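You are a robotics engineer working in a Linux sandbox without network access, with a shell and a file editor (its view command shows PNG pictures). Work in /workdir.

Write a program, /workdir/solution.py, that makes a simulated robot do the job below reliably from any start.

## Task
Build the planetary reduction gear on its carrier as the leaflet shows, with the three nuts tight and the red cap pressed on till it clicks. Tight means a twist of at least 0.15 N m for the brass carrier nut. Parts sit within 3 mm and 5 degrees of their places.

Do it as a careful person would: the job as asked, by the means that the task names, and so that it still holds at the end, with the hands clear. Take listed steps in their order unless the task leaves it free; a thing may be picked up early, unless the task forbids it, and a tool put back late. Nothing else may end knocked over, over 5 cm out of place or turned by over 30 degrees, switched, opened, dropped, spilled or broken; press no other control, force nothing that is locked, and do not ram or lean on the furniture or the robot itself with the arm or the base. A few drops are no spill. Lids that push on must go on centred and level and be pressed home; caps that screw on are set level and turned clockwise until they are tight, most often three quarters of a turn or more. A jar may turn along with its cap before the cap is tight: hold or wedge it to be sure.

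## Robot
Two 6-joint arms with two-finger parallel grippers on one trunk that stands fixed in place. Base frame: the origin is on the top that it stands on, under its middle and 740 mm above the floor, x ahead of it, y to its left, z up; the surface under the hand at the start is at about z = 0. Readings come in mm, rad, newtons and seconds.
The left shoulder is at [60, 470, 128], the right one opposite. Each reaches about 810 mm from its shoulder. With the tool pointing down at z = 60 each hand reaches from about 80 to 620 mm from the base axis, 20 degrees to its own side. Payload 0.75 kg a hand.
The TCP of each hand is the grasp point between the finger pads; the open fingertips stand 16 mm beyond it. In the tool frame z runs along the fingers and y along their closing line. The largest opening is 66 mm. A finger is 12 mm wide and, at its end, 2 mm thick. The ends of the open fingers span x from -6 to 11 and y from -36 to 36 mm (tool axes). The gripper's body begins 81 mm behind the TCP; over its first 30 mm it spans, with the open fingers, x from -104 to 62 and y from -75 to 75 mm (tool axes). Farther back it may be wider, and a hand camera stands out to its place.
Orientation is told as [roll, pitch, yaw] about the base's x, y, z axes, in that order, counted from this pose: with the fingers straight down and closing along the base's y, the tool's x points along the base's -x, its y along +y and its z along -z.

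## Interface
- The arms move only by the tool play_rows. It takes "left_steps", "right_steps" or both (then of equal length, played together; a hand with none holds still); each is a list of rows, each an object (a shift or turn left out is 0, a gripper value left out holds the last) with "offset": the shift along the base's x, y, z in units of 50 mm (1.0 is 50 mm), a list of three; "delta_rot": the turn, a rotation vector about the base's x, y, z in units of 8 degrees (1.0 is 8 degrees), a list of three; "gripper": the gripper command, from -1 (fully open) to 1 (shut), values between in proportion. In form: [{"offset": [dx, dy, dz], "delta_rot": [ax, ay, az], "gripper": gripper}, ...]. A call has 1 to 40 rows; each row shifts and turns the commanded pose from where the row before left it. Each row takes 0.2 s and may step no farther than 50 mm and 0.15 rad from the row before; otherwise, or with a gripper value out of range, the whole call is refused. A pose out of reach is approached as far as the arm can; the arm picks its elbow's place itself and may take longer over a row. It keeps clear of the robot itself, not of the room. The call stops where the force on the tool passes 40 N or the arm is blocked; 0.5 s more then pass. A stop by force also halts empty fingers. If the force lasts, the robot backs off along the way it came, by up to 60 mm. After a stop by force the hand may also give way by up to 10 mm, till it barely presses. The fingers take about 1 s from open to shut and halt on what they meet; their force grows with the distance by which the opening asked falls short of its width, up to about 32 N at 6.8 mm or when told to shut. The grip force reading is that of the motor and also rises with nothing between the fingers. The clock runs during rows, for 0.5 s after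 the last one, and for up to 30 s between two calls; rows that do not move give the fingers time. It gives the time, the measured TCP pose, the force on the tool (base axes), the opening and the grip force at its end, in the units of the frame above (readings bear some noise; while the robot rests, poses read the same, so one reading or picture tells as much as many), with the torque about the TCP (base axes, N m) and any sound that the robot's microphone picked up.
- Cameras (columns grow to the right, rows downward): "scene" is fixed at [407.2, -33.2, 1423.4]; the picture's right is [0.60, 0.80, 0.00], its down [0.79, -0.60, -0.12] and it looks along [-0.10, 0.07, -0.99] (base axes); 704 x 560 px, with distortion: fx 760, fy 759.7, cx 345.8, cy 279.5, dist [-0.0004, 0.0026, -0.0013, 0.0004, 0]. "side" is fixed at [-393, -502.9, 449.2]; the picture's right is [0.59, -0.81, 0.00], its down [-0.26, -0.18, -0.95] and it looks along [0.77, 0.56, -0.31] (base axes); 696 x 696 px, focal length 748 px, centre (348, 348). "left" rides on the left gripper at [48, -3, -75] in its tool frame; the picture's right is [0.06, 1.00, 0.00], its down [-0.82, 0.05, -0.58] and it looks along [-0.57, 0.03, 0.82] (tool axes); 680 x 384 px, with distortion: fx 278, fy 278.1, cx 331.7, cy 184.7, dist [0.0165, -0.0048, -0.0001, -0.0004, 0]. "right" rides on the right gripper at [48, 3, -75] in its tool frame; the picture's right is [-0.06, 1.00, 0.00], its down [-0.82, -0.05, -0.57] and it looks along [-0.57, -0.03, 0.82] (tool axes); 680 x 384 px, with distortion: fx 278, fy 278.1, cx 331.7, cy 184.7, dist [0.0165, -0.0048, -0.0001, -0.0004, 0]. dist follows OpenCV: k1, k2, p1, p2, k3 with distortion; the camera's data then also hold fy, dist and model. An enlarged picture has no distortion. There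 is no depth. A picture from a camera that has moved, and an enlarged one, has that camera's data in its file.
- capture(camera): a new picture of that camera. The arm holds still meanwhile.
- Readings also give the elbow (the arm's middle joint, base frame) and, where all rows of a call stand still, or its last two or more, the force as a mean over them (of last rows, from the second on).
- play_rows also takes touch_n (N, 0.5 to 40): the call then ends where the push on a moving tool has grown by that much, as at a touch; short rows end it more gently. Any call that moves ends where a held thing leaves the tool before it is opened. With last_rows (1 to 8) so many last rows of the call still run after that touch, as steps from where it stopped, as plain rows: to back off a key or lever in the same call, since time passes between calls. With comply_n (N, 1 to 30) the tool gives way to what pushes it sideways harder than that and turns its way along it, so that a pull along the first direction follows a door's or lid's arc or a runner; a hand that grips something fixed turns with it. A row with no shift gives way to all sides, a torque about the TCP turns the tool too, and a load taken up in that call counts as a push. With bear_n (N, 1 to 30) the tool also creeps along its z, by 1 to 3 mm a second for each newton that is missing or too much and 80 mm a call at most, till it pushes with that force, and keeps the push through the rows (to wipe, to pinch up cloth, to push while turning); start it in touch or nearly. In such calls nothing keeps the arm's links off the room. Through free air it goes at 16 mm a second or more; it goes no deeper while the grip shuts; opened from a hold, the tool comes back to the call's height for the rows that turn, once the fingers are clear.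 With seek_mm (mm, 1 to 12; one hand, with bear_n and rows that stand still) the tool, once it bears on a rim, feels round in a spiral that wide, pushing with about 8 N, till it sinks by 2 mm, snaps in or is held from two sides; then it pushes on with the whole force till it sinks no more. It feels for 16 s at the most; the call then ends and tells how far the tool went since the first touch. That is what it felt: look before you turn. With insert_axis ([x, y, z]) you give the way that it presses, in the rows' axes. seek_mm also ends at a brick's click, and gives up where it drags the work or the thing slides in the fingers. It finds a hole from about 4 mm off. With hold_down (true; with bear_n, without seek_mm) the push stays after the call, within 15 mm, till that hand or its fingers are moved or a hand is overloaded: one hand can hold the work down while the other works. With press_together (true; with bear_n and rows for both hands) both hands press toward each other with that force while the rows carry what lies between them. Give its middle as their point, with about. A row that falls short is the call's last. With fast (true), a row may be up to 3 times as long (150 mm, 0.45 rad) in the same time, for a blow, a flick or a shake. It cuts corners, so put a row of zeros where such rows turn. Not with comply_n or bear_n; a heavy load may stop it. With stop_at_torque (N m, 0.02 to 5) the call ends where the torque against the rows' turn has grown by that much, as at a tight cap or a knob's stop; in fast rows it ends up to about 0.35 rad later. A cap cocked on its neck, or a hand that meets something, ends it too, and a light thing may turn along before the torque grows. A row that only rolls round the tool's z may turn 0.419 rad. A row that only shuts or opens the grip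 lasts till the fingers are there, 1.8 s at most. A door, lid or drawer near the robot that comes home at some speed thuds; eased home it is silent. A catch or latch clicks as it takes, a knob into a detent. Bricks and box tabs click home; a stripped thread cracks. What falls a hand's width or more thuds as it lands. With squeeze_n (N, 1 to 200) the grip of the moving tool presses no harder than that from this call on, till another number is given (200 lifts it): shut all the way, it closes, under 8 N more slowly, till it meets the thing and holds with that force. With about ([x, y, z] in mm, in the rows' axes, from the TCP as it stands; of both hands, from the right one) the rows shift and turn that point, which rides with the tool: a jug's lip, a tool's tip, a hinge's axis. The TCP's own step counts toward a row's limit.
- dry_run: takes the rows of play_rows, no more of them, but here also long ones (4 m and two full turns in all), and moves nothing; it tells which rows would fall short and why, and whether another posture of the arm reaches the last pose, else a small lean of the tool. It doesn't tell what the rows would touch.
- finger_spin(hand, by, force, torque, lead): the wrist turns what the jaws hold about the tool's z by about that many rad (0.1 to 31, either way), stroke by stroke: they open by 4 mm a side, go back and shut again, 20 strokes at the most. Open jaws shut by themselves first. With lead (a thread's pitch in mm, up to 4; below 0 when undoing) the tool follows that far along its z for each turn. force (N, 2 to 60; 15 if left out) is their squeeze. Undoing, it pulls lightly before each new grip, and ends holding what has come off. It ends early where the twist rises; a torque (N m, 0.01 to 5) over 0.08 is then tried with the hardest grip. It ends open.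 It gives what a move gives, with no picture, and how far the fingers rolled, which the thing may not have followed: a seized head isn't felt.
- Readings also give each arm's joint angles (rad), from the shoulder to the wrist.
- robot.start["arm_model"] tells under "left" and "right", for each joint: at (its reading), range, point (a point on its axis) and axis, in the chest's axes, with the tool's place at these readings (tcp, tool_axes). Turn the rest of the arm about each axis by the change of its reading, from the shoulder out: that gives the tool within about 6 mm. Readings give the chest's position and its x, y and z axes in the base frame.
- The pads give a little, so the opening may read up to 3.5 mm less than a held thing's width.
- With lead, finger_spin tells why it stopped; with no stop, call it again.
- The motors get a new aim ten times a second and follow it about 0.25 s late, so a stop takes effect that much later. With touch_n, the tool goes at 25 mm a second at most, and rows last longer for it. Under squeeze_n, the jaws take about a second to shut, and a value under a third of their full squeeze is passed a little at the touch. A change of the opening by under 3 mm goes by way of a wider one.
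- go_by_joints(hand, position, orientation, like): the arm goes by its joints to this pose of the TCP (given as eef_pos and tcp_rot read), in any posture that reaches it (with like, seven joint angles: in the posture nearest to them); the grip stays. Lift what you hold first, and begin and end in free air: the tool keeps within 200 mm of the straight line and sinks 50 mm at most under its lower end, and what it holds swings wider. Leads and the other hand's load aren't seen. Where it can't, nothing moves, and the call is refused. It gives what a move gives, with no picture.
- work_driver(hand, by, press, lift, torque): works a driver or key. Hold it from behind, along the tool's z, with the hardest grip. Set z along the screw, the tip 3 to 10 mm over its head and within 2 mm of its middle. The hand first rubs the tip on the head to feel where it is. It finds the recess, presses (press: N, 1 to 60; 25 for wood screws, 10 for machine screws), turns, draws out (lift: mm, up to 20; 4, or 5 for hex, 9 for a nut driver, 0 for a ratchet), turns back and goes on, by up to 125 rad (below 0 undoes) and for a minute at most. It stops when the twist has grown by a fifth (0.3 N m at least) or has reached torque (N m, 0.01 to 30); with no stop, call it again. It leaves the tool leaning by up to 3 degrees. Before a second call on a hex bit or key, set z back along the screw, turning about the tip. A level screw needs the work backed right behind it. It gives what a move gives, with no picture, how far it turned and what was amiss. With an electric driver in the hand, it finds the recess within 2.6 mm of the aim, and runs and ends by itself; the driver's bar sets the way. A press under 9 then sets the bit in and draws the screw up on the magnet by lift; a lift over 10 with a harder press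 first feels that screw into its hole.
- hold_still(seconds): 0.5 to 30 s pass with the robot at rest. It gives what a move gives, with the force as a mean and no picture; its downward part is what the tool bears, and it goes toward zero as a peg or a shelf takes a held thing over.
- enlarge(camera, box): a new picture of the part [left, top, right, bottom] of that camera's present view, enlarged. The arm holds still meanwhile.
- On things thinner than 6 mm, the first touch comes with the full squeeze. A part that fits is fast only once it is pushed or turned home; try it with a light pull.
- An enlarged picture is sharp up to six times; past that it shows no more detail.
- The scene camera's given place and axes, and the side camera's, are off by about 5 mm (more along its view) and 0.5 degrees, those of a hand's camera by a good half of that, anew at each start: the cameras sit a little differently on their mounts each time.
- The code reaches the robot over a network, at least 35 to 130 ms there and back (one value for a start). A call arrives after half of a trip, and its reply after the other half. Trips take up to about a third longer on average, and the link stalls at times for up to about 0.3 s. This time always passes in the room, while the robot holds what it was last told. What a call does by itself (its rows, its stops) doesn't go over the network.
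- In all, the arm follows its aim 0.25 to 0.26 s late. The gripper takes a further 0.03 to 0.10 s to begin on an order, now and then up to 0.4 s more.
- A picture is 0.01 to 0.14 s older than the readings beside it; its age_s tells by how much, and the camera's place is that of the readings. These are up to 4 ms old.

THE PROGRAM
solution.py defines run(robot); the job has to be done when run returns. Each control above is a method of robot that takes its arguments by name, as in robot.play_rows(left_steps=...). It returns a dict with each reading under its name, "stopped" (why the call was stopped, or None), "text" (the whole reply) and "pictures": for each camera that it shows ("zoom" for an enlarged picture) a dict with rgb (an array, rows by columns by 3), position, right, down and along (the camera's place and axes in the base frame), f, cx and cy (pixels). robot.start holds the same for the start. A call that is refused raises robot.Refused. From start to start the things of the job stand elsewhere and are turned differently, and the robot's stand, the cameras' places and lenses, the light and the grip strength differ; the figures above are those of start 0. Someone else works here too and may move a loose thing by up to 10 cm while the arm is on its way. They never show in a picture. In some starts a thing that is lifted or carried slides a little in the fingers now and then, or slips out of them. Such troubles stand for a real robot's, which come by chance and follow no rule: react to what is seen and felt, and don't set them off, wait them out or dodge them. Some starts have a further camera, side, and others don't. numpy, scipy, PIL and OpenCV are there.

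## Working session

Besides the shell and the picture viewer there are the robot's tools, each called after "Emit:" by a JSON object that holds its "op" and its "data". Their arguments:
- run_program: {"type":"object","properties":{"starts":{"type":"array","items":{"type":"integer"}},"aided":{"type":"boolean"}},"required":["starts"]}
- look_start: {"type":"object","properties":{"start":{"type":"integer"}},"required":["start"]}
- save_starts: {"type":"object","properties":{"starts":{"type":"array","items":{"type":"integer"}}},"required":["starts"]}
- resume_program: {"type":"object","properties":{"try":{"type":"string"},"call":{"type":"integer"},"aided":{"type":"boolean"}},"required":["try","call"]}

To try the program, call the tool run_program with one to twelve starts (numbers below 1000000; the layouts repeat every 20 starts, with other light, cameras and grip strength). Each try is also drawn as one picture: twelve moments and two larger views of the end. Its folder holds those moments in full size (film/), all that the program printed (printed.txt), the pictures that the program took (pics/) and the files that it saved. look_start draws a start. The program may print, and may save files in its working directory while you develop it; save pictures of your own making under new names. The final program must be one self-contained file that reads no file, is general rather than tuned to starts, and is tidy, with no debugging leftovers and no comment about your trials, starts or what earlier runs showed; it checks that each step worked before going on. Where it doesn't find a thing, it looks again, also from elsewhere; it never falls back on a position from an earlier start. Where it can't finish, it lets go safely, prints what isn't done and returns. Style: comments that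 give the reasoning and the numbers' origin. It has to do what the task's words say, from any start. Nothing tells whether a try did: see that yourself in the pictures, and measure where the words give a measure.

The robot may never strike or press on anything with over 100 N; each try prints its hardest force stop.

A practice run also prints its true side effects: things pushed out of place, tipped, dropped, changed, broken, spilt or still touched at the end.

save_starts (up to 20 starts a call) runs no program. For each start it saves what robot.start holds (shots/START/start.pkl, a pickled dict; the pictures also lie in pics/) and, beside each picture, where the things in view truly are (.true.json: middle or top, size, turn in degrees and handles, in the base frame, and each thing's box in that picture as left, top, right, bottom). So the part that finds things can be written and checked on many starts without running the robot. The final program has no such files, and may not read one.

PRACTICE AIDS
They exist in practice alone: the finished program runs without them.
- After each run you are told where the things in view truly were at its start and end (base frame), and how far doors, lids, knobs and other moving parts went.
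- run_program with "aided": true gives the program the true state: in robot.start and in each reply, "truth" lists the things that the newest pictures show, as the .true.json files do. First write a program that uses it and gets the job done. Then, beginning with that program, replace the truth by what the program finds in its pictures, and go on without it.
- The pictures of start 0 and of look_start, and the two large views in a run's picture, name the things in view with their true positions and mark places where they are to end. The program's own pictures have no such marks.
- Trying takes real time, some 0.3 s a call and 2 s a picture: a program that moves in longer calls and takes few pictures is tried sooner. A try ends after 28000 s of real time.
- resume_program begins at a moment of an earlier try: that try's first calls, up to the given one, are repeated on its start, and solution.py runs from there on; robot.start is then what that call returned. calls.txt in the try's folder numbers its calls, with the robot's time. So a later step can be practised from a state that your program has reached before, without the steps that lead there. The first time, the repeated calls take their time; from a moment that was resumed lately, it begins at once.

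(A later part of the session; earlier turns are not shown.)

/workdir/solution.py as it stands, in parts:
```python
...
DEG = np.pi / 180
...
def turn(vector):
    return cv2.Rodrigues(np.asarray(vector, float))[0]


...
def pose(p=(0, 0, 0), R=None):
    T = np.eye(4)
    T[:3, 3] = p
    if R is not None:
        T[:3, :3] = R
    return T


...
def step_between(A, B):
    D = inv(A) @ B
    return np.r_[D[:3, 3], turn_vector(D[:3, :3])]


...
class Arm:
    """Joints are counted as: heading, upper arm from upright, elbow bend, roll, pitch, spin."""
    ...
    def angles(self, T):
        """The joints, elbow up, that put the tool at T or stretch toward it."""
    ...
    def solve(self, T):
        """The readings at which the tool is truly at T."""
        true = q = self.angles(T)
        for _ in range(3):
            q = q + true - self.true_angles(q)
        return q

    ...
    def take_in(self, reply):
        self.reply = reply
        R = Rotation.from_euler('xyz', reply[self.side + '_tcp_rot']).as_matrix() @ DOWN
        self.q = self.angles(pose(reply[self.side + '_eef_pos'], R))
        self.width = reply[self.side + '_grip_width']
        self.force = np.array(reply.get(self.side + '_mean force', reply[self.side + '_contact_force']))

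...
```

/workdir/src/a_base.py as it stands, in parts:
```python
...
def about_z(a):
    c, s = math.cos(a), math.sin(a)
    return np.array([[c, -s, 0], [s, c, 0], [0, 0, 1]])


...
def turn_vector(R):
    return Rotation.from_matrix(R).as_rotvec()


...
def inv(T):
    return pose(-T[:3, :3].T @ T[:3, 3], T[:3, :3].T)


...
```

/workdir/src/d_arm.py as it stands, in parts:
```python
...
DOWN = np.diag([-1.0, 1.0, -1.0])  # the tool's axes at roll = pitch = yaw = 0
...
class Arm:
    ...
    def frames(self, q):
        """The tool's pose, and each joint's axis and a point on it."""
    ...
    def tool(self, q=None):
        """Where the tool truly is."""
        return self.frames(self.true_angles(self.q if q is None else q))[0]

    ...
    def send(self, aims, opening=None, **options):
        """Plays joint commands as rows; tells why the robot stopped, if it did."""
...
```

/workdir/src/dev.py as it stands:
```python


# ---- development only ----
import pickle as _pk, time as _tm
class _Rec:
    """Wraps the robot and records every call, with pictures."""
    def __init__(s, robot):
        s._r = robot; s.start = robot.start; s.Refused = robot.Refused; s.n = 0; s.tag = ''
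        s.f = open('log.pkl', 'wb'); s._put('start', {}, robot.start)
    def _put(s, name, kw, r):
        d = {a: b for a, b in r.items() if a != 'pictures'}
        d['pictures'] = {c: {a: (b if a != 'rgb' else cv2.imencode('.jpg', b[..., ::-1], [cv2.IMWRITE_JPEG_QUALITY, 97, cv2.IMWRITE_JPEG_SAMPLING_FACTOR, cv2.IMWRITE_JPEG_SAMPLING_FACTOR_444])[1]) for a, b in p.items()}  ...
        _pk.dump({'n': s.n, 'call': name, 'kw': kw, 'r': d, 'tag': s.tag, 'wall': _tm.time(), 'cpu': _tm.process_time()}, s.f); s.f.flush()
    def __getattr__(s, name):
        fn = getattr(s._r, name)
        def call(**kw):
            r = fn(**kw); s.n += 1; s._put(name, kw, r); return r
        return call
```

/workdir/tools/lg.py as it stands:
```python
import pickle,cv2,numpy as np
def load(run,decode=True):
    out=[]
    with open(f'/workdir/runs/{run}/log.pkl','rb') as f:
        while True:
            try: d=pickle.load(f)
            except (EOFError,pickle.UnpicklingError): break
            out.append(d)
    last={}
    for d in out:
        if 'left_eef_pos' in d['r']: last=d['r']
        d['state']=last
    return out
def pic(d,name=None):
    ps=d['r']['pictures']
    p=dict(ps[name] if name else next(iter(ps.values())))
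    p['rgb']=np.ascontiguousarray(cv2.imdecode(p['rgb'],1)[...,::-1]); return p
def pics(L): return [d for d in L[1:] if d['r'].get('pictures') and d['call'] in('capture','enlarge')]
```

```bash
cd /workdir; cat >> /tmp/fr.py <<'E'
        ok=m[:,1]&m[:,2]&m[:,4]; print(np.round(np.corrcoef(o[ok][:,[1,2,4]].T),2).tolist(), ok.sum())
        if side=='left' and run in('4','2'):
            for f,r,k in list(zip(G,o,m))[7:70]:
                T=a.frames(f[4])[0]; print(f[1].ljust(5),'aim',T[:3,3],'res',r,f[5].astype(int),'cart',a.frames(f[4]+r/1000)[0][:3,3]-T[:3,3],'bend %.2f'%f[3][2])
E
python /tmp/fr.py | grep -v moved | grep -v play | cut -c1-170 | head -90
```

```text
     rms [2.7 2.  2.8 1.8 3.1 3.2]
[[1.0, -0.81, 0.49], [-0.81, 1.0, -0.65], [0.49, -0.65, 1.0]] 40
far   aim [313.6 277.9 172.4] res [-1.6 -3.2  2.9  0.1 -0.5  1.9] [ 1  1 -1 -1  1  1] cart [-1. -0. -0.] bend 1.98
down  aim [309.8 281.1 105.3] res [-4.1 -4.1  5.5  0.5 -7.8 -3.3] [-1  1  1 -1 -1  1] cart [-0.8 -0.3 -0.3] bend 2.12
near  aim [307.3 277.6  93.1] res [-3.5 -3.2  3.2  4.5 -6.3 -2.3] [-1  1  1 -1 -1  1] cart [-0.3  0.1 -0.1] bend 2.15
fix0  aim [312.4 274.5 103. ] res [-1.7 -0.9  1.6 -4.2 -3.6 14.2] [-1 -1 -1  1 -1 -1] cart [-0.2 -0.8  0.1] bend 2.15
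fix1  aim [310.  274.7  98. ] res [-2.  -4.2  4.2 -1.4 -5.   6.1] [-1  1 -1  1  1 -1] cart [-0.6 -0.2  0.2] bend 2.15
in    aim [307.  277.2  87.2] res [ 2.6 -0.1  3.3 -4.3 -1.4 12.8] [-1  1  1 -1 -1 -1] cart [-0.3  0.6 -0.7] bend 2.16
up    aim [310.7 277.2 175.8] res [-0.8  1.1 -2.1  1.   4.1 -5.4] [ 1 -1 -1  1  1 -1] cart [-0.4 -0.1  0.2] bend 1.99
far   aim [368.2  98.9 171.9] res [-1.   2.9 -3.3 -3.6  1.1 -3.1] [-1  1 -1  1  1 -1] cart [-0.6 -1.2 -0.4] bend 0.99
down  aim [369.4 102.7 105.9] res [-1.3 -1.8  6.3  3.3 -5.3 -6.1] [ 1  1  1 -1 -1  1] cart [-0.3  0.5 -1. ] bend 1.14
near  aim [367.9 103.3  94.9] res [ -4.1   2.1  -2.1   5.6   3.5 -14.2] [ 1  1  1 -1 -1  1] cart [-0.8 -0.4 -0.4] bend 1.17
fix0  aim [369.2 101.5 101.3] res [ -4.   -3.    4.5  -1.2  -3.1 -14.1] [ 1  1 -1  1  1  1] cart [-2.  -1.   0.1] bend 1.16
fix1  aim [368.3 102.8 104.1] res [ -4.2   4.9   4.9   5.4  -7.6 -12.2] [ 1 -1  1 -1 -1  1] cart [-0.7 -0.7 -3.8] bend 1.16
in    aim [368.  103.1  90.5] res [ -4.2  -3.2   9.4   1.3 -10.9  -8.2] [ 1  1  1 -1 -1  1] cart [-1.6 -0.9 -1.2] bend 1.17
up    aim [372.5 105.6 180.9] res [-0.2  1.6 -3.3  1.1  4.2 -3.2] [ 1 -1 -1 -1  1  1] cart [0.  0.2 0.2] bend 0.98
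far   aim [218.3 211.5 174.2] res [-1.2  0.4  1.6 -0.6 -0.1  2.8] [-1 -1  1  1 -1 -1] cart [-0.5  0.1 -0.7] bend 1.95
down  aim [221.8 213.9 107.1] res [-6.  -2.1  0.8 -2.4  2.7 -1.1] [ 1  1  1  1 -1 -1] cart [-1.9 -0.2  0.2] bend 2.09
near  aim [222.  217.6  93. ] res [-1.5 -2.  -1.1 -3.7  0.2  2.8] [ 1  1  1  1 -1 -1] cart [-0.8 -0.6  0.6] bend 2.13
fix0  aim [222.  216.2  97.8] res [-3.8 -2.1 -2.2 -2.7  0.3 -3.3] [ 1 -1  1 -1 -1  1] cart [-1.1 -1.3  1. ] bend 2.13
fix1  aim [223.7 210.3  98.6] res [-3.4 -4.3  1.4 -0.8 -2.4 -4.2] [ 1  1 -1 -1 -1  1] cart [-1.1 -0.7  0.8] bend 2.13
in    aim [221.8 216.9  86.9] res [-5.2  2.  -2.2 -2.9  5.8  1.1] [ 1  1  1  1 -1 -1] cart [-1.4 -0.3 -0.1] bend 2.15
up    aim [223.2 210.4 178. ] res [-6.  -1.2  1.3  1.7 -2.4 -1.9] [ 1 -1 -1 -1  1  1] cart [-1.4 -1.   0.1] bend 1.95
far   aim [382.3 231.3 171.7] res [-0.8 -0.2  0.2  2.4  1.4 -1.5] [ 1  1 -1 -1  1  1] cart [-0.2  0.3  0. ] bend 1.40
down  aim [377.5 230.5 106.5] res [-1.5  3.  -1.5  1.3  2.   3.6] [-1  1  1  1 -1 -1] cart [-0.2 -0.3 -0.8] bend 1.55
near  aim [376.5 228.1  93.6] res [-1.9  3.2 -3.9 -0.3  4.9  3.3] [-1  1  1  1 -1 -1] cart [-0.4 -0.7 -0.2] bend 1.57
fix0  aim [377.7 226.3  97.6] res [ 0.5  1.2 -3.4 -3.9  3.3  5.6] [-1  1 -1  1  1 -1] cart [-0.  -0.6  0.4] bend 1.56
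fix1  aim [379.2 224.9  97.6] res [-0.1 -0.2 -1.2  6.3 -0.6  5. ] [-1  1 -1 -1 -1 -1] cart [1.1 0.6 0.4] bend 1.56
in    aim [375.1 228.3  87. ] res [ 0.2  2.6 -2.8  0.6  3.4  4.9] [-1  1  1  1 -1 -1] cart [ 0.2  0.1 -0.3] bend 1.58
up    aim [378.4 231.8 177.9] res [-3.3  1.1 -3.6 -0.   1.6  5.5] [ 1 -1 -1  1  1 -1] cart [-0.3 -1.4  0.7] bend 1.40
far   aim [347.8 416.6 174.4] res [-1.  -1.   2.9  4.9 -2.1 -0.5] [ 1 -1  1 -1  1 -1] cart [-0.3  0.7 -0.5] bend 1.47
down  aim [350.7 416.9 106.6] res [-0.3 -0.5 -1.2  0.8  1.2 -4.5] [ 1  1  1 -1 -1  1] cart [0.2 0.  0.5] bend 1.61
near  aim [350.7 414.4  95.4] res [-2.8 -1.1 -1.6  0.9  0.5 -5.1] [ 1  1  1 -1 -1  1] cart [ 0.3 -0.7  0.6] bend 1.62
fix0  aim [354.2 413.   98.7] res [-3.  -2.4 -0.7 -0.2  0.2 -5.4] [ 1  1 -1 -1  1  1] cart [ 0.  -1.   0.9] bend 1.62
fix1  aim [355.5 412.7  98. ] res [-2.7 -3.7  1.7 -0.2  1.4 -5. ] [ 1  1 -1 -1 -1  1] cart [-0.8 -0.7  1. ] bend 1.62
in    aim [350.3 413.7  89.1] res [-3.3  1.6 -2.9  2.2  1.7 -8.1] [ 1  1  1 -1 -1  1] cart [ 0.5 -0.6  0.2] bend 1.63
up    aim [353.  413.9 175.9] res [-0.5  0.6 -1.2 -0.7  1.3 -7. ] [ 1 -1 -1 -1  1  1] cart [ 0.  -0.3  0.2] bend 1.47
far   aim [341.2  54.8 169.2] res [ 3.  -4.6  6.3 -6.1 -3.5  2.7] [-1  1 -1  1 -1  1] cart [-0.1  0.7  0.4] bend 0.84
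down  aim [342.6  61.2 107. ] res [-1.6  4.3 -7.2 -0.8  8.7 -0.3] [ 1  1  1  1 -1  1] cart [-0.8 -0.5 -0. ] bend 1.04
near  aim [341.   58.2  95.8] res [ 0.9 -2.5  1.7 -1.2 -0.7 -3. ] [-1  1  1  1 -1  1] cart [0.1 0.3 0.8] bend 1.04
fix0  aim [343.3  54.7 109.4] res [ 0.7  2.3  0.8 -5.6  1.   3. ] [-1 -1 -1  1 -1 -1] cart [-0.9 -0.  -1.4] bend 1.04
fix1  aim [342.6  55.8 109.4] res [ 1.   3.1  5.2 -4.9 -2.   3.1] [-1 -1 -1  1  1 -1] cart [-0.9  0.5 -3.1] bend 1.04
in    aim [341.1  58.   90.1] res [ 0.4 -3.4  6.8 -0.4 -5.7  1.8] [-1  1  1  1 -1 -1] cart [-0.2  0.5 -0.3] bend 1.05
up    aim [340.5  57.  173.9] res [-0.6 -7.9  2.1 -1.4 -1.  -2.3] [-1  1 -1  1  1 -1] cart [-0.8  0.1  3.3] bend 0.84
far   aim [265.9 317.9 172.7] res [ 2.4 -0.3  1.1  0.3  3.4 -2.2] [-1 -1  1  1 -1 -1] cart [-0.   1.4 -0.4] bend 2.11
down  aim [267.  320.1 106.1] res [-5.9  1.2 -0.1  0.2  1.3  0. ] [ 1  1  1  1 -1 -1] cart [-0.9 -1.  -0.3] bend 2.27
near  aim [269.1 321.1  95. ] res [-0.5 -1.4 -1.2 -1.6  1.5  6.4] [ 1  1  1  1 -1 -1] cart [-0.1 -0.3  0.6] bend 2.30
fix0  aim [272.6 316.8 103.8] res [ 0.4  0.4 -2.1 -2.2  2.1  3.1] [ 1 -1 -1 -1 -1  1] cart [ 0.  -0.1  0.3] bend 2.30
fix1  aim [272.8 317.9  99.3] res [ 0.3  0.6 -1.3 -2.2  4.1  1.5] [ 1  1 -1 -1 -1  1] cart [-0.2  0.4  0. ] bend 2.30
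in    aim [270.4 322.3  89.1] res [ 0.3  0.1  0.4 -0.7 -3.8  2.3] [ 1  1  1  1 -1 -1] cart [ 0.1 -0.6 -0.2] bend 2.31
up    aim [269.3 315.7 174.7] res [ 9.   0.3 -0.2 -0.8 -4.2 -0.4] [-1 -1 -1 -1  1  1] cart [1.6 1.  0.1] bend 2.12
far   aim [338.  113.6 171.3] res [-1.3 -0.  -0.8  1.3 -2.2 -4.6] [-1  1 -1 -1 -1  1] cart [-0.1 -0.8  0.5] bend 1.59
down  aim [335.2 118.4 107. ] res [ 0.1 -2.3  3.3  3.3 -2.  -5. ] [-1  1  1  1 -1 -1] cart [0.  0.6 0.2] bend 1.71
near  aim [333.2 120.2  96.7] res [-2.3 -0.3  1.6  2.9  1.9 -8.4] [-1  1  1  1 -1 -1] cart [-0.8  0.3 -0.4] bend 1.74
fix0  aim [334.8 117.4 101.4] res [ 0.6 -0.4  0.1  0.5 -1.   2.1] [-1  1 -1 -1  1 -1] cart [0.3 0.  0.2] bend 1.74
fix1  aim [339.1 119.5 101.7] res [-3.4 -1.   1.   5.7  0.8 -9.2] [ 1  1 -1 -1 -1  1] cart [-0.7 -0.3  0.4] bend 1.74
in    aim [333.1 120.5  90.9] res [ 1.  -0.3  0.2 -6.8 -0.6  7.1] [-1  1  1  1 -1 -1] cart [-0.4 -0.  -0.2] bend 1.75
up    aim [339.5 120.2 180.9] res [ 1.6 -0.4 -0.8 -2.1  0.6  1.5] [ 1 -1 -1 -1  1  1] cart [0.3 0.3 0.3] bend 1.59
far   aim [253.1 294.3 173.4] res [ 5.8  2.  -0.2 -3.5  0.3  4.5] [ 1 -1  1 -1  1  1] cart [ 0.6  0.6 -0.5] bend 1.88
down  aim [251.8 291.8 106.3] res [ 0.4  3.1 -3.3 -3.7  1.1  3.6] [-1  1  1  1 -1 -1] cart [ 0.2 -1.   0.1] bend 2.04
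near  aim [252.6 293.   94.2] res [ 7.  -0.1  0.2  0.3 -1.3  2.8] [-1  1  1  1 -1 -1] cart [ 1.4  1.3 -0. ] bend 2.06
fix0  aim [252.6 293.   93.9] res [ 6.1 -0.5 -0.2  1.6 -2.7  1.3] [-1  1  1  1 -1 -1] cart [1.7 1.  0.2] bend 2.06
fix1  aim [256.3 289.6  97.8] res [ 6.5 -1.4 -1.4 -2.5  3.5  8.5] [-1  1 -1  1 -1 -1] cart [0.7 1.1 0.8] bend 2.06
in    aim [252.5 293.1  87.9] res [ 7.4 -0.6  0.3 -5.4  0.4  8.8] [-1  1  1  1 -1 -1] cart [0.6 0.8 0.1] bend 2.08
up    aim [254.4 289.4 175. ] res [ 0.9  1.1 -1.3 -0.5 -0.7 -1.7] [-1 -1 -1  1  1 -1] cart [ 0.5 -0.2  0.1] bend 1.88
     rms [1.6 2.4 3.5 1.2 3.2 3.6]
[[1.0, -0.67, 0.47], [-0.67, 1.0, -0.8], [0.47, -0.8, 1.0]] 17
     rms [2.4 2.9 3.1 3.3 3.3 4.5]
[[1.0, -0.55, -0.02], [-0.55, 1.0, -0.57], [-0.02, -0.57, 1.0]] 42
     rms [3.1 4.4 6.6 1.  4.2 2.9]
[[1.0, -0.87, 0.54], [-0.87, 1.0, -0.73], [0.54, -0.73, 1.0]] 17
     rms [1.9 2.1 2.8 2.4 2.6 3.7]
[[1.0, -0.67, 0.69], [-0.67, 1.0, -0.84], [0.69, -0.84, 1.0]] 42
     rms [0.4 2.1 3.3 3.2 2.7 3.2]
[[1.0, -0.58, 0.57], [-0.58, 1.0, -0.84], [0.57, -0.84, 1.0]] 18
     rms [3.  2.8 3.  2.9 2.6 4.2]
[[1.0, -0.55, -0.17], [-0.55, 1.0, -0.35], [-0.17, -0.35, 1.0]] 41
far   aim [310.  279.5 157.6] res [ -1.1  -0.5 -13.    4.   -0.9  -3.8] [ 1  1  1 -1  1  1] cart [ 3.4 -1.1  4.2] bend 1.97
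down  aim [306.  275.7  97.6] res [ 0.1 -3.3  3.9  1.9  1.   1.4] [-1  1  1 -1 -1  1] cart [-1.3  0.8 -0.3] bend 2.10
near  aim [306.4 274.1  92.1] res [ 2.5 -0.9  5.6 -1.9 -5.9  0.9] [-1 -1  1 -1 -1  1] cart [-0.1  1.2 -1.2] bend 2.14
fix0  aim [310.  277.9  90.7] res [ -0.6  -1.   -1.    8.3   2.9 -11.4] [ 1 -1  1 -1 -1  1] cart [-0.3  0.7 -0. ] bend 2.15
fix1  aim [307.9 276.1  89.8] res [-2.2 -0.9 -2.3  0.9  2.4 -8.6] [-1 -1  1  1 -1 -1] cart [-0.1 -0.8  0.9] bend 2.15
in    aim [306.8 275.2  78.8] res [-0.2  0.2 -2.   7.3 -0.  -8.7] [-1  1  1 -1 -1  1] cart [0.6 0.5 0.1] bend 2.16
up    aim [318.8 275.8 171.2] res [-3.5 -1.7  4.1 -3.8 -3.2  6.2] [ 1 -1 -1  1  1 -1] cart [-1.3 -1.1 -0.5] bend 1.97
far   aim [371.   90.8 160. ] res [ 0.4  0.  -0.3 -2.1  4.5  2.3] [-1  1 -1  1  1 -1] cart [-0.7  0.5  0. ] bend 1.00
down  aim [372.9 102.5  99. ] res [-1.1  2.9  3.   1.7 -3.5 -7. ] [ 1  1  1  1 -1  1] cart [-0.3  0.  -2.2] bend 1.15
near  aim [365.   97.6  88.2] res [-4.   1.6 -0.5  1.5  4.9 -8.1] [-1  1  1  1 -1 -1] cart [-1.8 -0.3 -0.6] bend 1.18
fix0  aim [370.9  98.7  91.8] res [-1.   0.9  1.6  0.2  2.3 -4.1] [ 1  1 -1  1  1 -1] cart [-0.9  0.4 -0.9] bend 1.18
fix1  aim [370.9  98.7  93.9] res [-1.6 -0.3  0.3 -0.9  3.7 -3.8] [ 1  1 -1  1  1 -1] cart [-1.2  0.   0.1] bend 1.17
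in    aim [368.8 101.3  83.4] res [-1.8  0.1  5.6 -0.8 -1.1  3.5] [ 1  1  1  1 -1 -1] cart [-1.6  0.4 -1.7] bend 1.18
```

```bash
cd /workdir; cat > /tmp/fr3.py <<'E'
exec(open('/workdir/solution.py').read())
import pickle,sys; sys.path.insert(0,'/workdir/tools')
from lg import *
np.set_printoptions(precision=1,suppress=True,linewidth=200)
sets=[]
for run in('4','1','2'):
    F=pickle.load(open(f'runs/006_start{run}/fr.pkl','rb')); L=load('006_start'+run)
    class R: start=L[0]['r']
    side='left'
    a=Arm(R,side); G=[f for f in F if f[0]==side]; T=a.frames(a.q)[0]; calls=[]
    for d in L[1:]:
        if side+'_steps' in d['kw']:
            seq=[]
            for r in d['kw'][side+'_steps']:
                for h in range(2):
                    T=pose(T[:3,3]+np.array(r['offset'])*25,turn(np.array(r['delta_rot'])*4*DEG)@T[:3,:3]); seq.append(T)
            a.take_in(d['r']); calls.append((seq,a.q.copy()))
    sets.append((a,G,calls))
def test(tp,tr,mode,verbose=False):
    out=[]
    for a,G,calls in sets:
        held=None; ends={}
        for seq,q in calls:
            for T in seq:
                if held is None: held=T
                s=step_between(held,T); ep,er=np.linalg.norm(s[:3]),np.linalg.norm(s[3:])
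                if (ep>tp or er>tr) if mode==0 else (ep/tp)**2+(er/tr)**2>1: held=T
            ends[q.tobytes()]=held
        rows=[];y=[];jj=[];prev=None
        for f in G:
            T=ends[f[3].tobytes()]; aim=a.angles(T); Jn=np.array([(a.angles(pose(T[:3,3]+np.eye(6)[k,:3]*1e-3,T[:3,:3]@turn(np.eye(6)[k,3:]*1e-6)))-aim)*1e6 for k in range(6)]).T
            if prev is not None and f[1] in('far','down','up','near','in'):
                for j in range(6):
                    if (f[3]-prev)[j]*f[5][j]>.02:
                        e=np.eye(6)[j]; rows.append(np.r_[-Jn[j],e*f[5][j],e*f[7][j],e*f[5][j]*abs(f[7][j]),e]); y.append((aim-f[3])[j]*1000); jj.append(j)
            prev=f[3]
        A=np.array(rows);y=np.array(y);jj=np.array(jj); x=np.linalg.solve(A.T@A+np.diag([1e-4]*18+[.01]*6+[.25]*6),A.T@y); r=y-A@x
        out.append([r[jj==j].std() for j in range(6)])
        if verbose: print(x.reshape(5,6))
    return np.mean(out,0)
if __name__=='__main__':
  for mode in(0,):
    for tp in(.01,.5,1,1.5,2,3):
        for tr in(1e-5,.005,.01,.015,.02,.03): print(mode,tp,tr,test(tp,tr,mode))
E
python /tmp/fr3.py
```

```text
0 0.01 1e-05 [2.5 2.3 2.8 2.8 3.1 4.1]
0 0.01 0.005 [2.5 2.3 2.8 2.8 3.1 4.1]
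0 0.01 0.01 [2.5 2.3 2.8 2.8 3.1 4.1]
0 0.01 0.015 [2.5 2.3 2.8 2.8 3.1 4.1]
0 0.01 0.02 [2.5 2.3 2.8 2.8 3.1 4.1]
0 0.01 0.03 [2.5 2.3 2.8 2.8 3.1 4.1]
0 0.5 1e-05 [2.5 2.3 2.8 2.8 3.1 4.1]
0 0.5 0.005 [2.5 2.3 2.8 2.9 3.1 4.2]
0 0.5 0.01 [2.5 2.3 2.8 2.9 3.1 4.2]
0 0.5 0.015 [2.5 2.3 2.8 2.9 3.1 4.2]
0 0.5 0.02 [2.5 2.3 2.8 2.9 3.1 4.2]
0 0.5 0.03 [2.5 2.3 2.8 2.9 3.1 4.2]
0 1 1e-05 [2.5 2.3 2.8 2.8 3.1 4.1]
0 1 0.005 [2.5 2.4 2.9 3.  3.1 4.2]
0 1 0.01 [2.5 2.4 2.9 3.  3.1 4.3]
0 1 0.015 [2.5 2.4 2.9 3.  3.1 4.3]
0 1 0.02 [2.5 2.4 2.9 3.  3.1 4.3]
0 1 0.03 [2.9 2.4 2.9 3.1 3.1 5.1]
0 1.5 1e-05 [2.5 2.3 2.8 2.8 3.1 4.1]
0 1.5 0.005 [2.5 2.4 2.9 3.1 3.1 4.3]
0 1.5 0.01 [2.5 2.4 2.9 3.1 3.1 4.2]
0 1.5 0.015 [2.5 2.4 2.9 3.1 3.1 4.2]
0 1.5 0.02 [3.1 2.4 2.9 3.7 3.1 5.8]
0 1.5 0.03 [3.5 2.4 2.9 3.7 3.2 7.2]
0 2 1e-05 [2.5 2.3 2.8 2.8 3.1 4.1]
0 2 0.005 [2.5 2.4 2.9 3.2 3.3 4.5]
0 2 0.01 [2.5 2.4 3.  3.3 3.4 4.7]
0 2 0.015 [2.5 2.4 3.  3.3 3.5 4.7]
0 2 0.02 [3.1 2.4 3.  3.8 3.5 6.1]
0 2 0.03 [3.5 2.4 3.  3.9 3.6 7.5]
0 3 1e-05 [2.5 2.3 2.8 2.8 3.1 4.1]
0 3 0.005 [2.5 2.5 2.9 3.3 3.3 4.4]
0 3 0.01 [2.5 2.6 3.1 3.4 3.6 5. ]
0 3 0.015 [2.4 2.6 3.1 3.3 3.8 4.7]
0 3 0.02 [3.5 2.8 3.3 3.9 3.8 7.1]
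0 3 0.03 [3.9 2.8 3.4 4.  4.  8.2]
```

```bash
cd /workdir; cat > /tmp/fr4.py <<'E'
exec(open('/tmp/fr3.py').read().split('def test')[0].replace("calls.append((seq,a.q.copy()))","calls.append((seq,a.q.copy(),np.array(d['r'][side+'_joint angles'])[[0,1,3,4,5,6]]*[-1,1,1,-1,1,-1]+np.array([0,1,-1,0,0,0])*np.arctan(.2)))"))
for a,G,calls in sets:
    ends={q.tobytes():(seq,raw) for seq,q,raw in calls}
    rows=[];y=[];jj=[];ii=[];prev=None
    for i,f in enumerate(G):
        seq,raw=ends[f[3].tobytes()]; T=seq[-1]; aim=a.angles(T); Jn=np.array([(a.angles(pose(T[:3,3]+np.eye(6)[k,:3]*1e-3,T[:3,:3]@turn(np.eye(6)[k,3:]*1e-6)))-aim)*1e6 for k in range(6)]).T
        if i>14 and f[1] in('far','down','up','near','in'):
            for j in range(6):
                if (f[3]-prev)[j]*f[5][j]>.02:
                    e=np.eye(6)[j]; rows.append(np.r_[-Jn[j],e*f[5][j],e*f[7][j],e*f[5][j]*abs(f[7][j]),e]); y.append((aim-raw)[j]*1000); jj.append(j); ii.append(i)
        prev=f[3]
    A=np.array(rows);y=np.array(y);jj=np.array(jj);ii=np.array(ii); x=np.linalg.solve(A.T@A+np.diag([1e-4]*18+[.01]*6+[.25]*6),A.T@y); r=y-A@x
    print(x.reshape(5,6)); print([round(r[jj==j].std(),1) for j in range(6)])
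    if a is sets[0][0]:
      for i in sorted(set(ii)):
        if (ii==i).sum()==6:
            T=ends[G[i][3].tobytes()][0][-1]; aim=a.angles(T); T2=a.frames(aim-r[ii==i]/1000)[0]; T1=T@pose(R=turn(x[3:6]/1000))
            eu=lambda T:Rotation.from_matrix(T[:3,:3]@DOWN).as_euler('xyz')*1000
            print(i,G[i][1],r[ii==i],T2[:3,3]-T[:3,3],turn_vector(T2[:3,:3]@T[:3,:3].T)*1000,'euler cmd',eu(T1),'d',eu(T2)-eu(T))
E
python /tmp/fr4.py
```

```text
[[ -0.6   0.8   5.   -0.2 -17.6   0.9]
 [  4.4   2.4   8.7   3.2   0.8   6.1]
 [  0.  -29.2  -9.9  -7.2  -5.    0. ]
 [  0.   10.5  -2.1  -4.2   1.4   0. ]
 [  0.4   2.9   4.5  -0.1  -1.9  -0. ]]
[np.float64(2.8), np.float64(1.9), np.float64(2.6), np.float64(2.3), np.float64(2.8), np.float64(3.7)]
21 far [-1.3  0.8  0.7  0.5  1.5  2.9] [ 0.3 -0.3  0.4] [-4.3  0.1  3.3] euler cmd [ -27.2 -510.   -45.8] d [-4.8 -0.1  5.6]
28 far [-0.9 -0.6  1.5  2.7 -0.1 -2.3] [ 0.2 -0.4  0.2] [-2.5  0.9 -1.1] euler cmd [   14.2   -27.3 -1530. ] d [-1.  -2.5 -1. ]
49 far [ 2.6  0.2  1.4  2.8  1.5 -2.7] [-0.5 -1.3  0.3] [-2.7  0.9 -5. ] euler cmd [ -24.6 -512.9  181.6] d [-2.9  1.4 -3.6]
56 far [-0.7  0.5 -1.8  2.1 -3.  -4.1] [-0.5  1.  -0.8] [ 4.5  2.8 -1.3] euler cmd [ -19.4 -530.2 -378.1] d [ 3.6  4.3 -3. ]
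63 far [ 4.1  2.7  0.1 -2.   0.6  2.2] [-0.4 -0.5  0.7] [-0.9 -3.8 -2.3] euler cmd [   -1.2   -29.  -1118.9] d [ 3.  -2.4 -2.3]
77 far [ 1.9 -0.4  2.   0.9 -1.6  3.4] [ 0.2 -0.7  0.4] [ 0.6 -0.7  1.6] euler cmd [  -8.   476.5 -514.9] d [ 1.  -0.4  2.1]
84 far [ 3.2 -0.3  1.8 -0.5 -7.6  4.1] [-1.4 -0.6  0.4] [2.8 5.5 0.9] euler cmd [   8.6  -41.  -487. ] d [-0.1  6.1  0.9]
[[ -2.    1.2   9.1  21.1  -9.2   2.2]
 [  6.4  -1.1   6.1  -0.1   0.6   3.9]
 [  0.  -26.5 -12.5 -11.   -2.2   0. ]
 [  0.   15.4   1.1   3.8   2.9   0. ]
 [ -1.6  -0.5   5.4  -1.4   1.5  -0. ]]
[np.float64(1.8), np.float64(2.1), np.float64(2.6), np.float64(2.8), np.float64(3.1), np.float64(3.9)]
[[ -1.6   2.7  12.   25.  -10.2  -1. ]
 [  4.7  -1.6   5.4   1.2   1.    6.2]
 [  0.  -32.5  -8.6 -12.6  -5.5   0. ]
 [  0.   16.3   3.    8.9   1.5   0. ]
 [  2.2   3.2   0.5  -3.9   1.3   0. ]]
[np.float64(3.5), np.float64(2.8), np.float64(3.4), np.float64(3.4), np.float64(3.1), np.float64(4.8)]
```

```bash
cd /workdir; cat > /tmp/exp.py <<'E'
def camera_pose(picture):
    axes = np.array([picture['right'], picture['down'], picture['along']], float).T
    return pose(picture['position'], Rotation.from_matrix(axes).as_matrix())
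def run(robot):
    import pickle
    robot=_Rec(robot); log=[]
    a=Arm(robot,'left')
    a.take_in(robot.go_by_joints(hand='left',position=[300,120,170],orientation=[0,0,-1.0]))
    T=pose([300,120,170],about_z(-1.0)@DOWN); a.aim=a.angles(T); q0=a.aim.copy()
    def rec(tag): log.append((tag,a.aim.copy(),a.q.copy(),np.array(a.reply['left_joint angles'])[[0,1,3,4,5,6]]*[-1,1,1,-1,1,-1]+np.array([0,1,-1,0,0,0])*np.arctan(.2)))
    rec('start')
    for j,step in((5,.0015),(4,.001),(1,.0015),(0,.001)):
        a.send([q0-.04*np.eye(6)[j]]*2); a.send([q0]*2); rec('pre')
        for k in range(1,19): a.send([q0+k*step*np.eye(6)[j]]); rec('ramp%d'%j)
        a.send([q0]*2)
    q1=a.angles(pose(T[:3,3]-60*Z,T[:3,:3]))
    for k in range(8):
        d=np.array([1,1,1,1,1,1])*.03
        a.send([q0-d]*2); 
        a.send([q0-d+(q1+np.array([0,0,0,0,.0011,.0013])*(k//2)-q0+d)*s for s in(.1,.3,.5,.7,.9,.97,1,1)]); rec('rep')
    for k in range(3):
        p=robot.capture(camera='left')['pictures']['left']; print(p['position'],a.tool()[:3,3],(inv(a.tool())@camera_pose(p))[:3,3])
        a.take_in(robot.hold_still(seconds=3)); rec('hold')
    pickle.dump(log,open('fr.pkl','wb'))
E
cat src/a_base.py src/d_arm.py /tmp/exp.py src/dev.py > solution.py
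```

```text
(no output)
```

Emit:
{"op": "run_program", "data": {"starts": [4]}}

```text
start 4: the program ran to its end; ended at 106 s after 107 calls; force stops 0; side effects: none; picture: runs/007_start4/film.png
truly, at the start (base frame, mm): planet pin middle [362.0, -235.0, 30.0], turned -45.0 degrees; brass planet washer middle [295.0, -55.0, 23.0], turned -90.0 degrees; needle roller cage middle [288.0, 310.0, 20.0], turned 88.0 degrees; planet gear middle [158.0, 215.0, 14.0], turned -123.0 degrees; planet pin middle [355.0, -270.0, 30.0], turned 84.0 degrees; brass planet washer middle [295.0, -113.0, 23.0], turned -90.0 degrees; needle roller cage middle [328.0, 388.0, 20.0], turned 63.0 degrees; planet gear middle [163.0, 310.0, 15.0], turned 110.0 degrees; planet pin middle [512.0, -171.0, 18.0], turned 167.0 degrees; brass planet washer middle [295.0, -171.0, 23.0], turned -90.0 degrees; needle roller cage middle [403.0, 345.0, 20.0], turned 33.0 degrees; planet gear middle [239.0, 198.0, 20.0], turned -20.0 degrees; copper thrust ring middle [420.0, 35.0, 23.0], turned -90.0 degrees; sun gear middle [420.0, 125.0, 29.0], turned -90.0 degrees; annulus gear middle [401.0, 236.0, 22.0], turned 96.0 degrees; carrier cover middle [403.0, -85.0, 30.0], turned -90.0 degrees
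truly, at the end (base frame, mm): planet pin middle [362.0, -235.0, 30.0], turned -45.0 degrees; brass planet washer middle [295.0, -55.0, 23.0], turned -90.0 degrees; needle roller cage middle [288.0, 310.0, 20.0], turned 88.0 degrees; planet gear middle [158.0, 215.0, 14.0], turned -123.0 degrees; planet pin middle [355.0, -270.0, 30.0], turned 84.0 degrees; brass planet washer middle [295.0, -113.0, 23.0], turned -90.0 degrees; needle roller cage middle [328.0, 388.0, 20.0], turned 63.0 degrees; planet gear middle [163.0, 310.0, 15.0], turned 110.0 degrees; planet pin middle [512.0, -171.0, 18.0], turned 167.0 degrees; brass planet washer middle [295.0, -171.0, 23.0], turned -90.0 degrees; needle roller cage middle [403.0, 345.0, 20.0], turned 33.0 degrees; planet gear middle [239.0, 198.0, 20.0], turned -20.0 degrees; copper thrust ring middle [420.0, 35.0, 23.0], turned -90.0 degrees; sun gear middle [420.0, 125.0, 29.0], turned -90.0 degrees; annulus gear middle [401.0, 236.0, 22.0], turned 96.0 degrees; carrier cover middle [403.0, -85.0, 30.0], turned -90.0 degrees
[269.5 160.  182.9] [297.2 121.5 106.2] [ 48.41342205  -2.83858442 -76.02968502]
[269.5 159.9 182.3] [297.1 121.8 105.7] [ 48.24811669  -2.9678207  -75.79077303]
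[269.5 160.1 181.8] [297.  122.3 105.1] [ 47.94285135  -3.0436171  -75.89597749]
```

```bash
cd /workdir; python - <<'E'
import pickle,numpy as np
np.set_printoptions(precision=1,suppress=True,linewidth=200,floatmode='fixed')
F=pickle.load(open('runs/007_start4/fr.pkl','rb')); q0=F[0][1]
for t,aim,q,raw in F: print(t.ljust(6),(aim-q0)*1000 if t in('rep','pre') else round(abs(aim-q0).max()*1000,1),'aim-q',(aim-q)*1000,'aim-raw',np.round((aim-raw)*1000).astype(int))
E
```

```text
start  0.0 aim-q [ -2.8  -5.2 -18.6   1.3  -2.2   2.1] aim-raw [ -3  -7 -17   2  -3   0]
pre    [0.0 0.0 0.0 0.0 0.0 0.0] aim-q [ -2.3  -8.9 -15.0   1.4  -0.1   4.6] aim-raw [ -1  -9 -14   0   0   6]
ramp5  1.5 aim-q [ -1.9  -9.6 -13.1   1.4  -1.4   6.5] aim-raw [ -1 -11 -14   0  -1   8]
ramp5  3.0 aim-q [ -1.9  -8.2 -14.7   1.5   0.8   7.9] aim-raw [ -1 -11 -14   0  -1   9]
ramp5  4.5 aim-q [ -2.0  -8.7 -14.0   1.5   0.6   9.4] aim-raw [ -1 -11 -14   0  -1  11]
ramp5  6.0 aim-q [ -1.8 -10.2 -11.6   1.2  -3.3   4.1] aim-raw [ -1 -11 -12   0  -1   3]
ramp5  7.5 aim-q [ -1.2  -9.0 -12.9   0.2  -2.1   2.3] aim-raw [ -1 -11 -12   0  -3   1]
ramp5  9.0 aim-q [ -1.2  -9.0 -12.9   0.2  -2.1   3.8] aim-raw [ -1 -11 -12   0  -3   2]
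ramp5  10.5 aim-q [ -1.3  -9.4 -12.0   0.2  -2.6   5.2] aim-raw [ -1 -11 -12   0  -3   4]
ramp5  12.0 aim-q [ -1.6  -9.7 -11.6   1.1  -2.8   5.3] aim-raw [ -1 -11 -12   0  -3   5]
ramp5  13.5 aim-q [ -1.5  -9.9 -10.9   1.1  -3.2   6.9] aim-raw [ -1 -11 -10   0  -3   7]
ramp5  15.0 aim-q [ -1.7 -10.1 -10.6   1.1  -3.3   8.2] aim-raw [ -1 -11 -10   0  -3   8]
ramp5  16.5 aim-q [ -1.5 -10.4 -10.2   1.1  -3.5   9.8] aim-raw [ -1 -11 -10   0  -3  10]
ramp5  18.0 aim-q [ -1.4 -11.1  -9.3   0.8  -4.7   0.5] aim-raw [ -1 -11 -10   0  -3   1]
ramp5  19.5 aim-q [ -1.2 -10.9  -9.5   0.8  -4.7   2.2] aim-raw [ -1 -11 -10   0  -3   1]
ramp5  21.0 aim-q [ -1.4 -11.1  -9.3   0.8  -4.7   3.5] aim-raw [ -1 -11 -10   0  -3   2]
ramp5  22.5 aim-q [ -1.2 -10.3 -10.3   0.8  -5.4   5.2] aim-raw [ -1 -13  -8   0  -7   4]
ramp5  24.0 aim-q [ -1.2 -10.3 -10.1   0.8  -5.7   6.7] aim-raw [ -1 -13  -8   0  -7   5]
ramp5  25.5 aim-q [ -1.2 -10.7  -9.4   0.8  -5.9   8.2] aim-raw [ -1 -13  -8   0  -7   7]
ramp5  27.0 aim-q [ -1.1 -11.0  -8.7   0.8  -6.4   9.8] aim-raw [ -1 -13  -8   0  -7   8]
pre    [0.0 0.0 0.0 0.0 0.0 0.0] aim-q [ -0.8 -11.3  -8.4  -0.5   5.7  -5.7] aim-raw [ -1 -13  -8  -2   6  -7]
ramp4  1.0 aim-q [ -0.7 -12.2  -7.2  -0.6   4.4  -5.6] aim-raw [ -1 -13  -8  -2   7  -7]
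ramp4  2.0 aim-q [ -0.7 -12.2  -7.5  -0.6   5.7  -5.6] aim-raw [ -1 -13  -8  -2   8  -7]
ramp4  3.0 aim-q [ -0.8 -12.0  -8.1  -0.6   7.1  -5.7] aim-raw [ -1 -13  -8  -2   9  -7]
ramp4  4.0 aim-q [ -0.7 -11.8  -8.8  -3.8   3.7  -5.2] aim-raw [ -1 -13  -8  -3   4  -7]
ramp4  5.0 aim-q [ -0.8 -11.6  -9.4  -3.8   5.2  -5.4] aim-raw [ -1 -13  -8  -3   5  -7]
ramp4  6.0 aim-q [ -0.7 -12.0  -8.9  -3.8   4.0  -5.2] aim-raw [ -1 -13  -8  -3   5  -7]
ramp4  7.0 aim-q [ -0.6 -11.1 -10.2  -3.8   5.4  -5.1] aim-raw [ -1 -13  -8  -3   6  -7]
ramp4  8.0 aim-q [ -0.6 -11.1 -10.5  -3.8   6.7  -5.1] aim-raw [ -1 -13 -10  -3   7  -7]
ramp4  9.0 aim-q [ -0.6 -11.1 -10.5  -3.8   7.7  -5.1] aim-raw [ -1 -13 -10  -3   8  -7]
ramp4  10.0 aim-q [ -0.5 -12.0  -9.5  -3.9   6.7  -5.0] aim-raw [ -1 -13 -10  -3   9  -7]
ramp4  11.0 aim-q [ -0.7 -12.2  -8.9  -1.3  -4.9  -4.5] aim-raw [ -1 -13 -10  -2  -4  -5]
ramp4  12.0 aim-q [ -0.7 -12.2  -8.9  -1.3  -3.9  -4.5] aim-raw [ -1 -13 -10  -2  -3  -5]
ramp4  13.0 aim-q [ -0.5 -12.4  -8.5  -1.3  -3.0  -4.4] aim-raw [ -1 -13 -10  -2  -2  -5]
ramp4  14.0 aim-q [ -0.5 -12.4  -8.5  -1.3  -2.0  -4.4] aim-raw [ -1 -13 -10  -2   0  -5]
ramp4  15.0 aim-q [ -0.5 -12.4  -8.5  -1.3  -1.0  -4.4] aim-raw [ -1 -13 -10  -2   1  -5]
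ramp4  16.0 aim-q [ -0.7 -12.2  -9.2  -1.3   0.4  -4.5] aim-raw [ -1 -13 -10  -2   1  -5]
ramp4  17.0 aim-q [ -0.6 -11.7  -9.9  -1.3   1.6  -4.4] aim-raw [ -1 -13 -10  -2   2  -5]
ramp4  18.0 aim-q [ -0.6 -11.7  -9.9  -1.3   2.6  -4.4] aim-raw [ -1 -13 -10  -2   3  -5]
pre    [0.0 0.0 0.0 0.0 0.0 0.0] aim-q [ 0.2 -8.8 -9.5 -2.7 -2.7 -3.5] aim-raw [ -1  -9 -10  -2  -1  -5]
ramp1  1.5 aim-q [ 0.3 -7.6 -9.6 -2.7 -2.2 -3.4] aim-raw [-1 -9 -8 -2 -1 -5]
ramp1  3.0 aim-q [ 0.3 -6.1 -9.6 -2.7 -2.2 -3.4] aim-raw [-1 -8 -8 -2 -1 -5]
ramp1  4.5 aim-q [-0.3 -5.2 -9.4 -2.6  1.2 -3.9] aim-raw [-1 -6 -8 -2  2 -5]
ramp1  6.0 aim-q [-0.3 -3.8 -9.6 -2.6  1.5 -3.9] aim-raw [ -1  -5 -10  -2   2  -5]
ramp1  7.5 aim-q [-0.8 -9.3 -8.5  1.1 -2.8 -3.9] aim-raw [ -1 -10 -10   0  -1  -5]
ramp1  9.0 aim-q [-0.8 -7.8 -8.5  1.1 -2.8 -3.9] aim-raw [-1 -9 -8  0 -1 -5]
ramp1  10.5 aim-q [-0.8 -6.3 -8.7  1.1 -2.5 -3.9] aim-raw [ -1  -7 -10   0  -1  -5]
ramp1  12.0 aim-q [ -0.8  -4.1 -10.0   1.2   2.1  -3.9] aim-raw [ -1  -6 -10   0   2  -5]
ramp1  13.5 aim-q [ -0.1  -2.7 -11.3  -2.8   3.6  -3.7] aim-raw [ -1  -4 -10  -2   2  -5]
ramp1  15.0 aim-q [ -0.3  -1.4 -11.3  -2.8   3.8  -3.9] aim-raw [ -1  -3 -10  -2   2  -5]
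ramp1  16.5 aim-q [ -0.1   0.2 -12.1  -2.8   4.5  -3.7] aim-raw [ -1  -1 -10  -2   2  -5]
ramp1  18.0 aim-q [ -0.2  -2.2 -10.7  -1.0   2.9  -4.0] aim-raw [ -1  -3 -10   0   4  -5]
ramp1  19.5 aim-q [ -0.3  -0.4 -11.3  -1.0   3.3  -4.2] aim-raw [ -1  -1 -10   0   4  -5]
ramp1  21.0 aim-q [ -1.2  -0.8 -11.7   1.0   3.5  -5.3] aim-raw [ -1  -2 -10   0   4  -5]
ramp1  22.5 aim-q [ -1.1   0.3 -11.8   1.0   4.0  -5.2] aim-raw [ -1   0 -12   0   4  -5]
ramp1  24.0 aim-q [ -0.6  -1.9 -12.5   1.9   5.4  -4.8] aim-raw [ -1  -3 -12   2   4  -5]
ramp1  25.5 aim-q [ -0.1  -1.5 -11.3  -1.2   3.4  -4.0] aim-raw [ -1  -2 -12   0   4  -5]
ramp1  27.0 aim-q [ -0.1  -0.1 -11.6  -1.2   3.7  -4.0] aim-raw [ -1  -1 -12   0   4  -5]
pre    [0.0 0.0 0.0 0.0 0.0 0.0] aim-q [  0.1 -20.5 -13.6   0.9   1.1  -4.0] aim-raw [  0 -23 -12   0   0  -5]
ramp0  1.0 aim-q [  1.1 -20.5 -13.4   0.9   0.8  -4.0] aim-raw [  1 -21 -12   0   0  -5]
ramp0  2.0 aim-q [  2.5 -21.0 -12.3  -0.1  -1.7  -2.5] aim-raw [  2 -21 -12   0  -1  -5]
ramp0  3.0 aim-q [  3.5 -21.0 -12.0  -0.1  -2.0  -2.5] aim-raw [  3 -21 -12   0  -1  -5]
ramp0  4.0 aim-q [  4.5 -20.9 -11.8  -0.1  -2.3  -2.5] aim-raw [  4 -21 -12   0  -1  -5]
ramp0  5.0 aim-q [  3.5 -19.6 -13.7   0.8  -1.8  -3.5] aim-raw [  4 -21 -12   0  -3  -5]
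ramp0  6.0 aim-q [  4.3 -19.7 -13.2   0.8  -2.2  -3.7] aim-raw [  5 -21 -12   0  -3  -5]
ramp0  7.0 aim-q [  4.5 -19.6 -12.6   0.8  -2.8  -4.6] aim-raw [  4 -21 -12   0  -3  -5]
ramp0  8.0 aim-q [  5.4 -20.4 -11.6  -1.3  -5.0  -4.5] aim-raw [  5 -21 -10  -2  -5  -5]
ramp0  9.0 aim-q [  6.4 -20.3 -11.3  -1.3  -5.3  -4.5] aim-raw [  6 -21 -10  -2  -5  -5]
ramp0  10.0 aim-q [  5.4 -18.8 -11.4  -1.3  -5.7  -4.5] aim-raw [  5 -21 -10  -2  -7  -5]
ramp0  11.0 aim-q [  6.2 -19.0 -10.9  -1.3  -6.1  -4.7] aim-raw [  6 -21 -10  -2  -7  -5]
ramp0  12.0 aim-q [  7.1 -18.9 -10.6  -1.2  -6.4  -2.7] aim-raw [  7 -21 -10  -2  -7  -5]
ramp0  13.0 aim-q [  6.3 -19.7  -9.1  -1.1  -5.2  -2.6] aim-raw [  6 -20 -10  -2  -3  -5]
ramp0  14.0 aim-q [  4.8 -19.1 -11.2  -1.0   2.3  -4.1] aim-raw [  6 -20 -10  -2   2  -5]
ramp0  15.0 aim-q [  5.6 -18.8 -11.6  -1.0   2.4  -4.2] aim-raw [  7 -20 -10  -2   2  -5]
ramp0  16.0 aim-q [  6.4 -19.0 -11.3  -1.0   2.4  -4.4] aim-raw [  6 -20 -10  -2   2  -5]
ramp0  17.0 aim-q [  3.3 -17.7 -11.5   1.0   0.2  -3.8] aim-raw [  3 -20 -10   2  -1  -5]
ramp0  18.0 aim-q [  4.6 -18.2 -10.6  -0.9  -1.2  -1.3] aim-raw [  4 -20 -10   0  -1  -3]
rep    [   0.0   43.0  142.5    0.0 -185.5   -0.0] aim-q [ 5.0 -2.1 -5.3 -0.2 -1.6  5.1] aim-raw [ 6 -3 -6  0 -2  6]
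rep    [   0.0   43.0  142.5    0.0 -185.5   -0.0] aim-q [ 7.0 -1.0 -6.3 -2.3 -1.7  7.7] aim-raw [ 6 -1 -6 -2 -2  6]
rep    [   0.0   43.0  142.5    0.0 -184.4    1.3] aim-q [ 5.1 -3.5 -5.3  2.9 -0.1  8.5] aim-raw [ 4 -5 -6  3 -1  7]
rep    [   0.0   43.0  142.5    0.0 -184.4    1.3] aim-q [  4.6  -2.4 -10.2  -0.3   3.7   6.0] aim-raw [ 4 -5 -9  0  2  5]
rep    [   0.0   43.0  142.5    0.0 -183.3    2.6] aim-q [ 5.7 -1.3 -8.9 -0.3  2.4  3.4] aim-raw [ 6 -3 -8  0  1  3]
rep    [   0.0   43.0  142.5    0.0 -183.3    2.6] aim-q [ 6.3 -7.0 -2.3 -2.5 -2.5  7.6] aim-raw [ 6 -8 -2 -2 -4  7]
rep    [   0.0   43.0  142.5    0.0 -182.2    3.9] aim-q [  3.2   0.2 -10.1   3.8   3.1  -1.1] aim-raw [ 2 -3 -8  3  1 -1]
rep    [   0.0   43.0  142.5    0.0 -182.2    3.9] aim-q [ 3.7 -3.8 -7.7 -0.5  0.8  0.7] aim-raw [ 4 -6 -6 -2 -1  1]
hold   182.2 aim-q [ 3.5 -5.3 -7.3 -0.6 -1.1  0.6] aim-raw [ 4 -6 -8 -2 -1  1]
hold   182.2 aim-q [  3.1  -4.4 -10.7  -0.6   1.4   0.2] aim-raw [ 4 -6 -9 -2 -1  1]
hold   182.2 aim-q [  2.8  -5.6 -10.4  -0.6   0.3   1.9] aim-raw [ 4 -8 -9 -2 -1  1]
```

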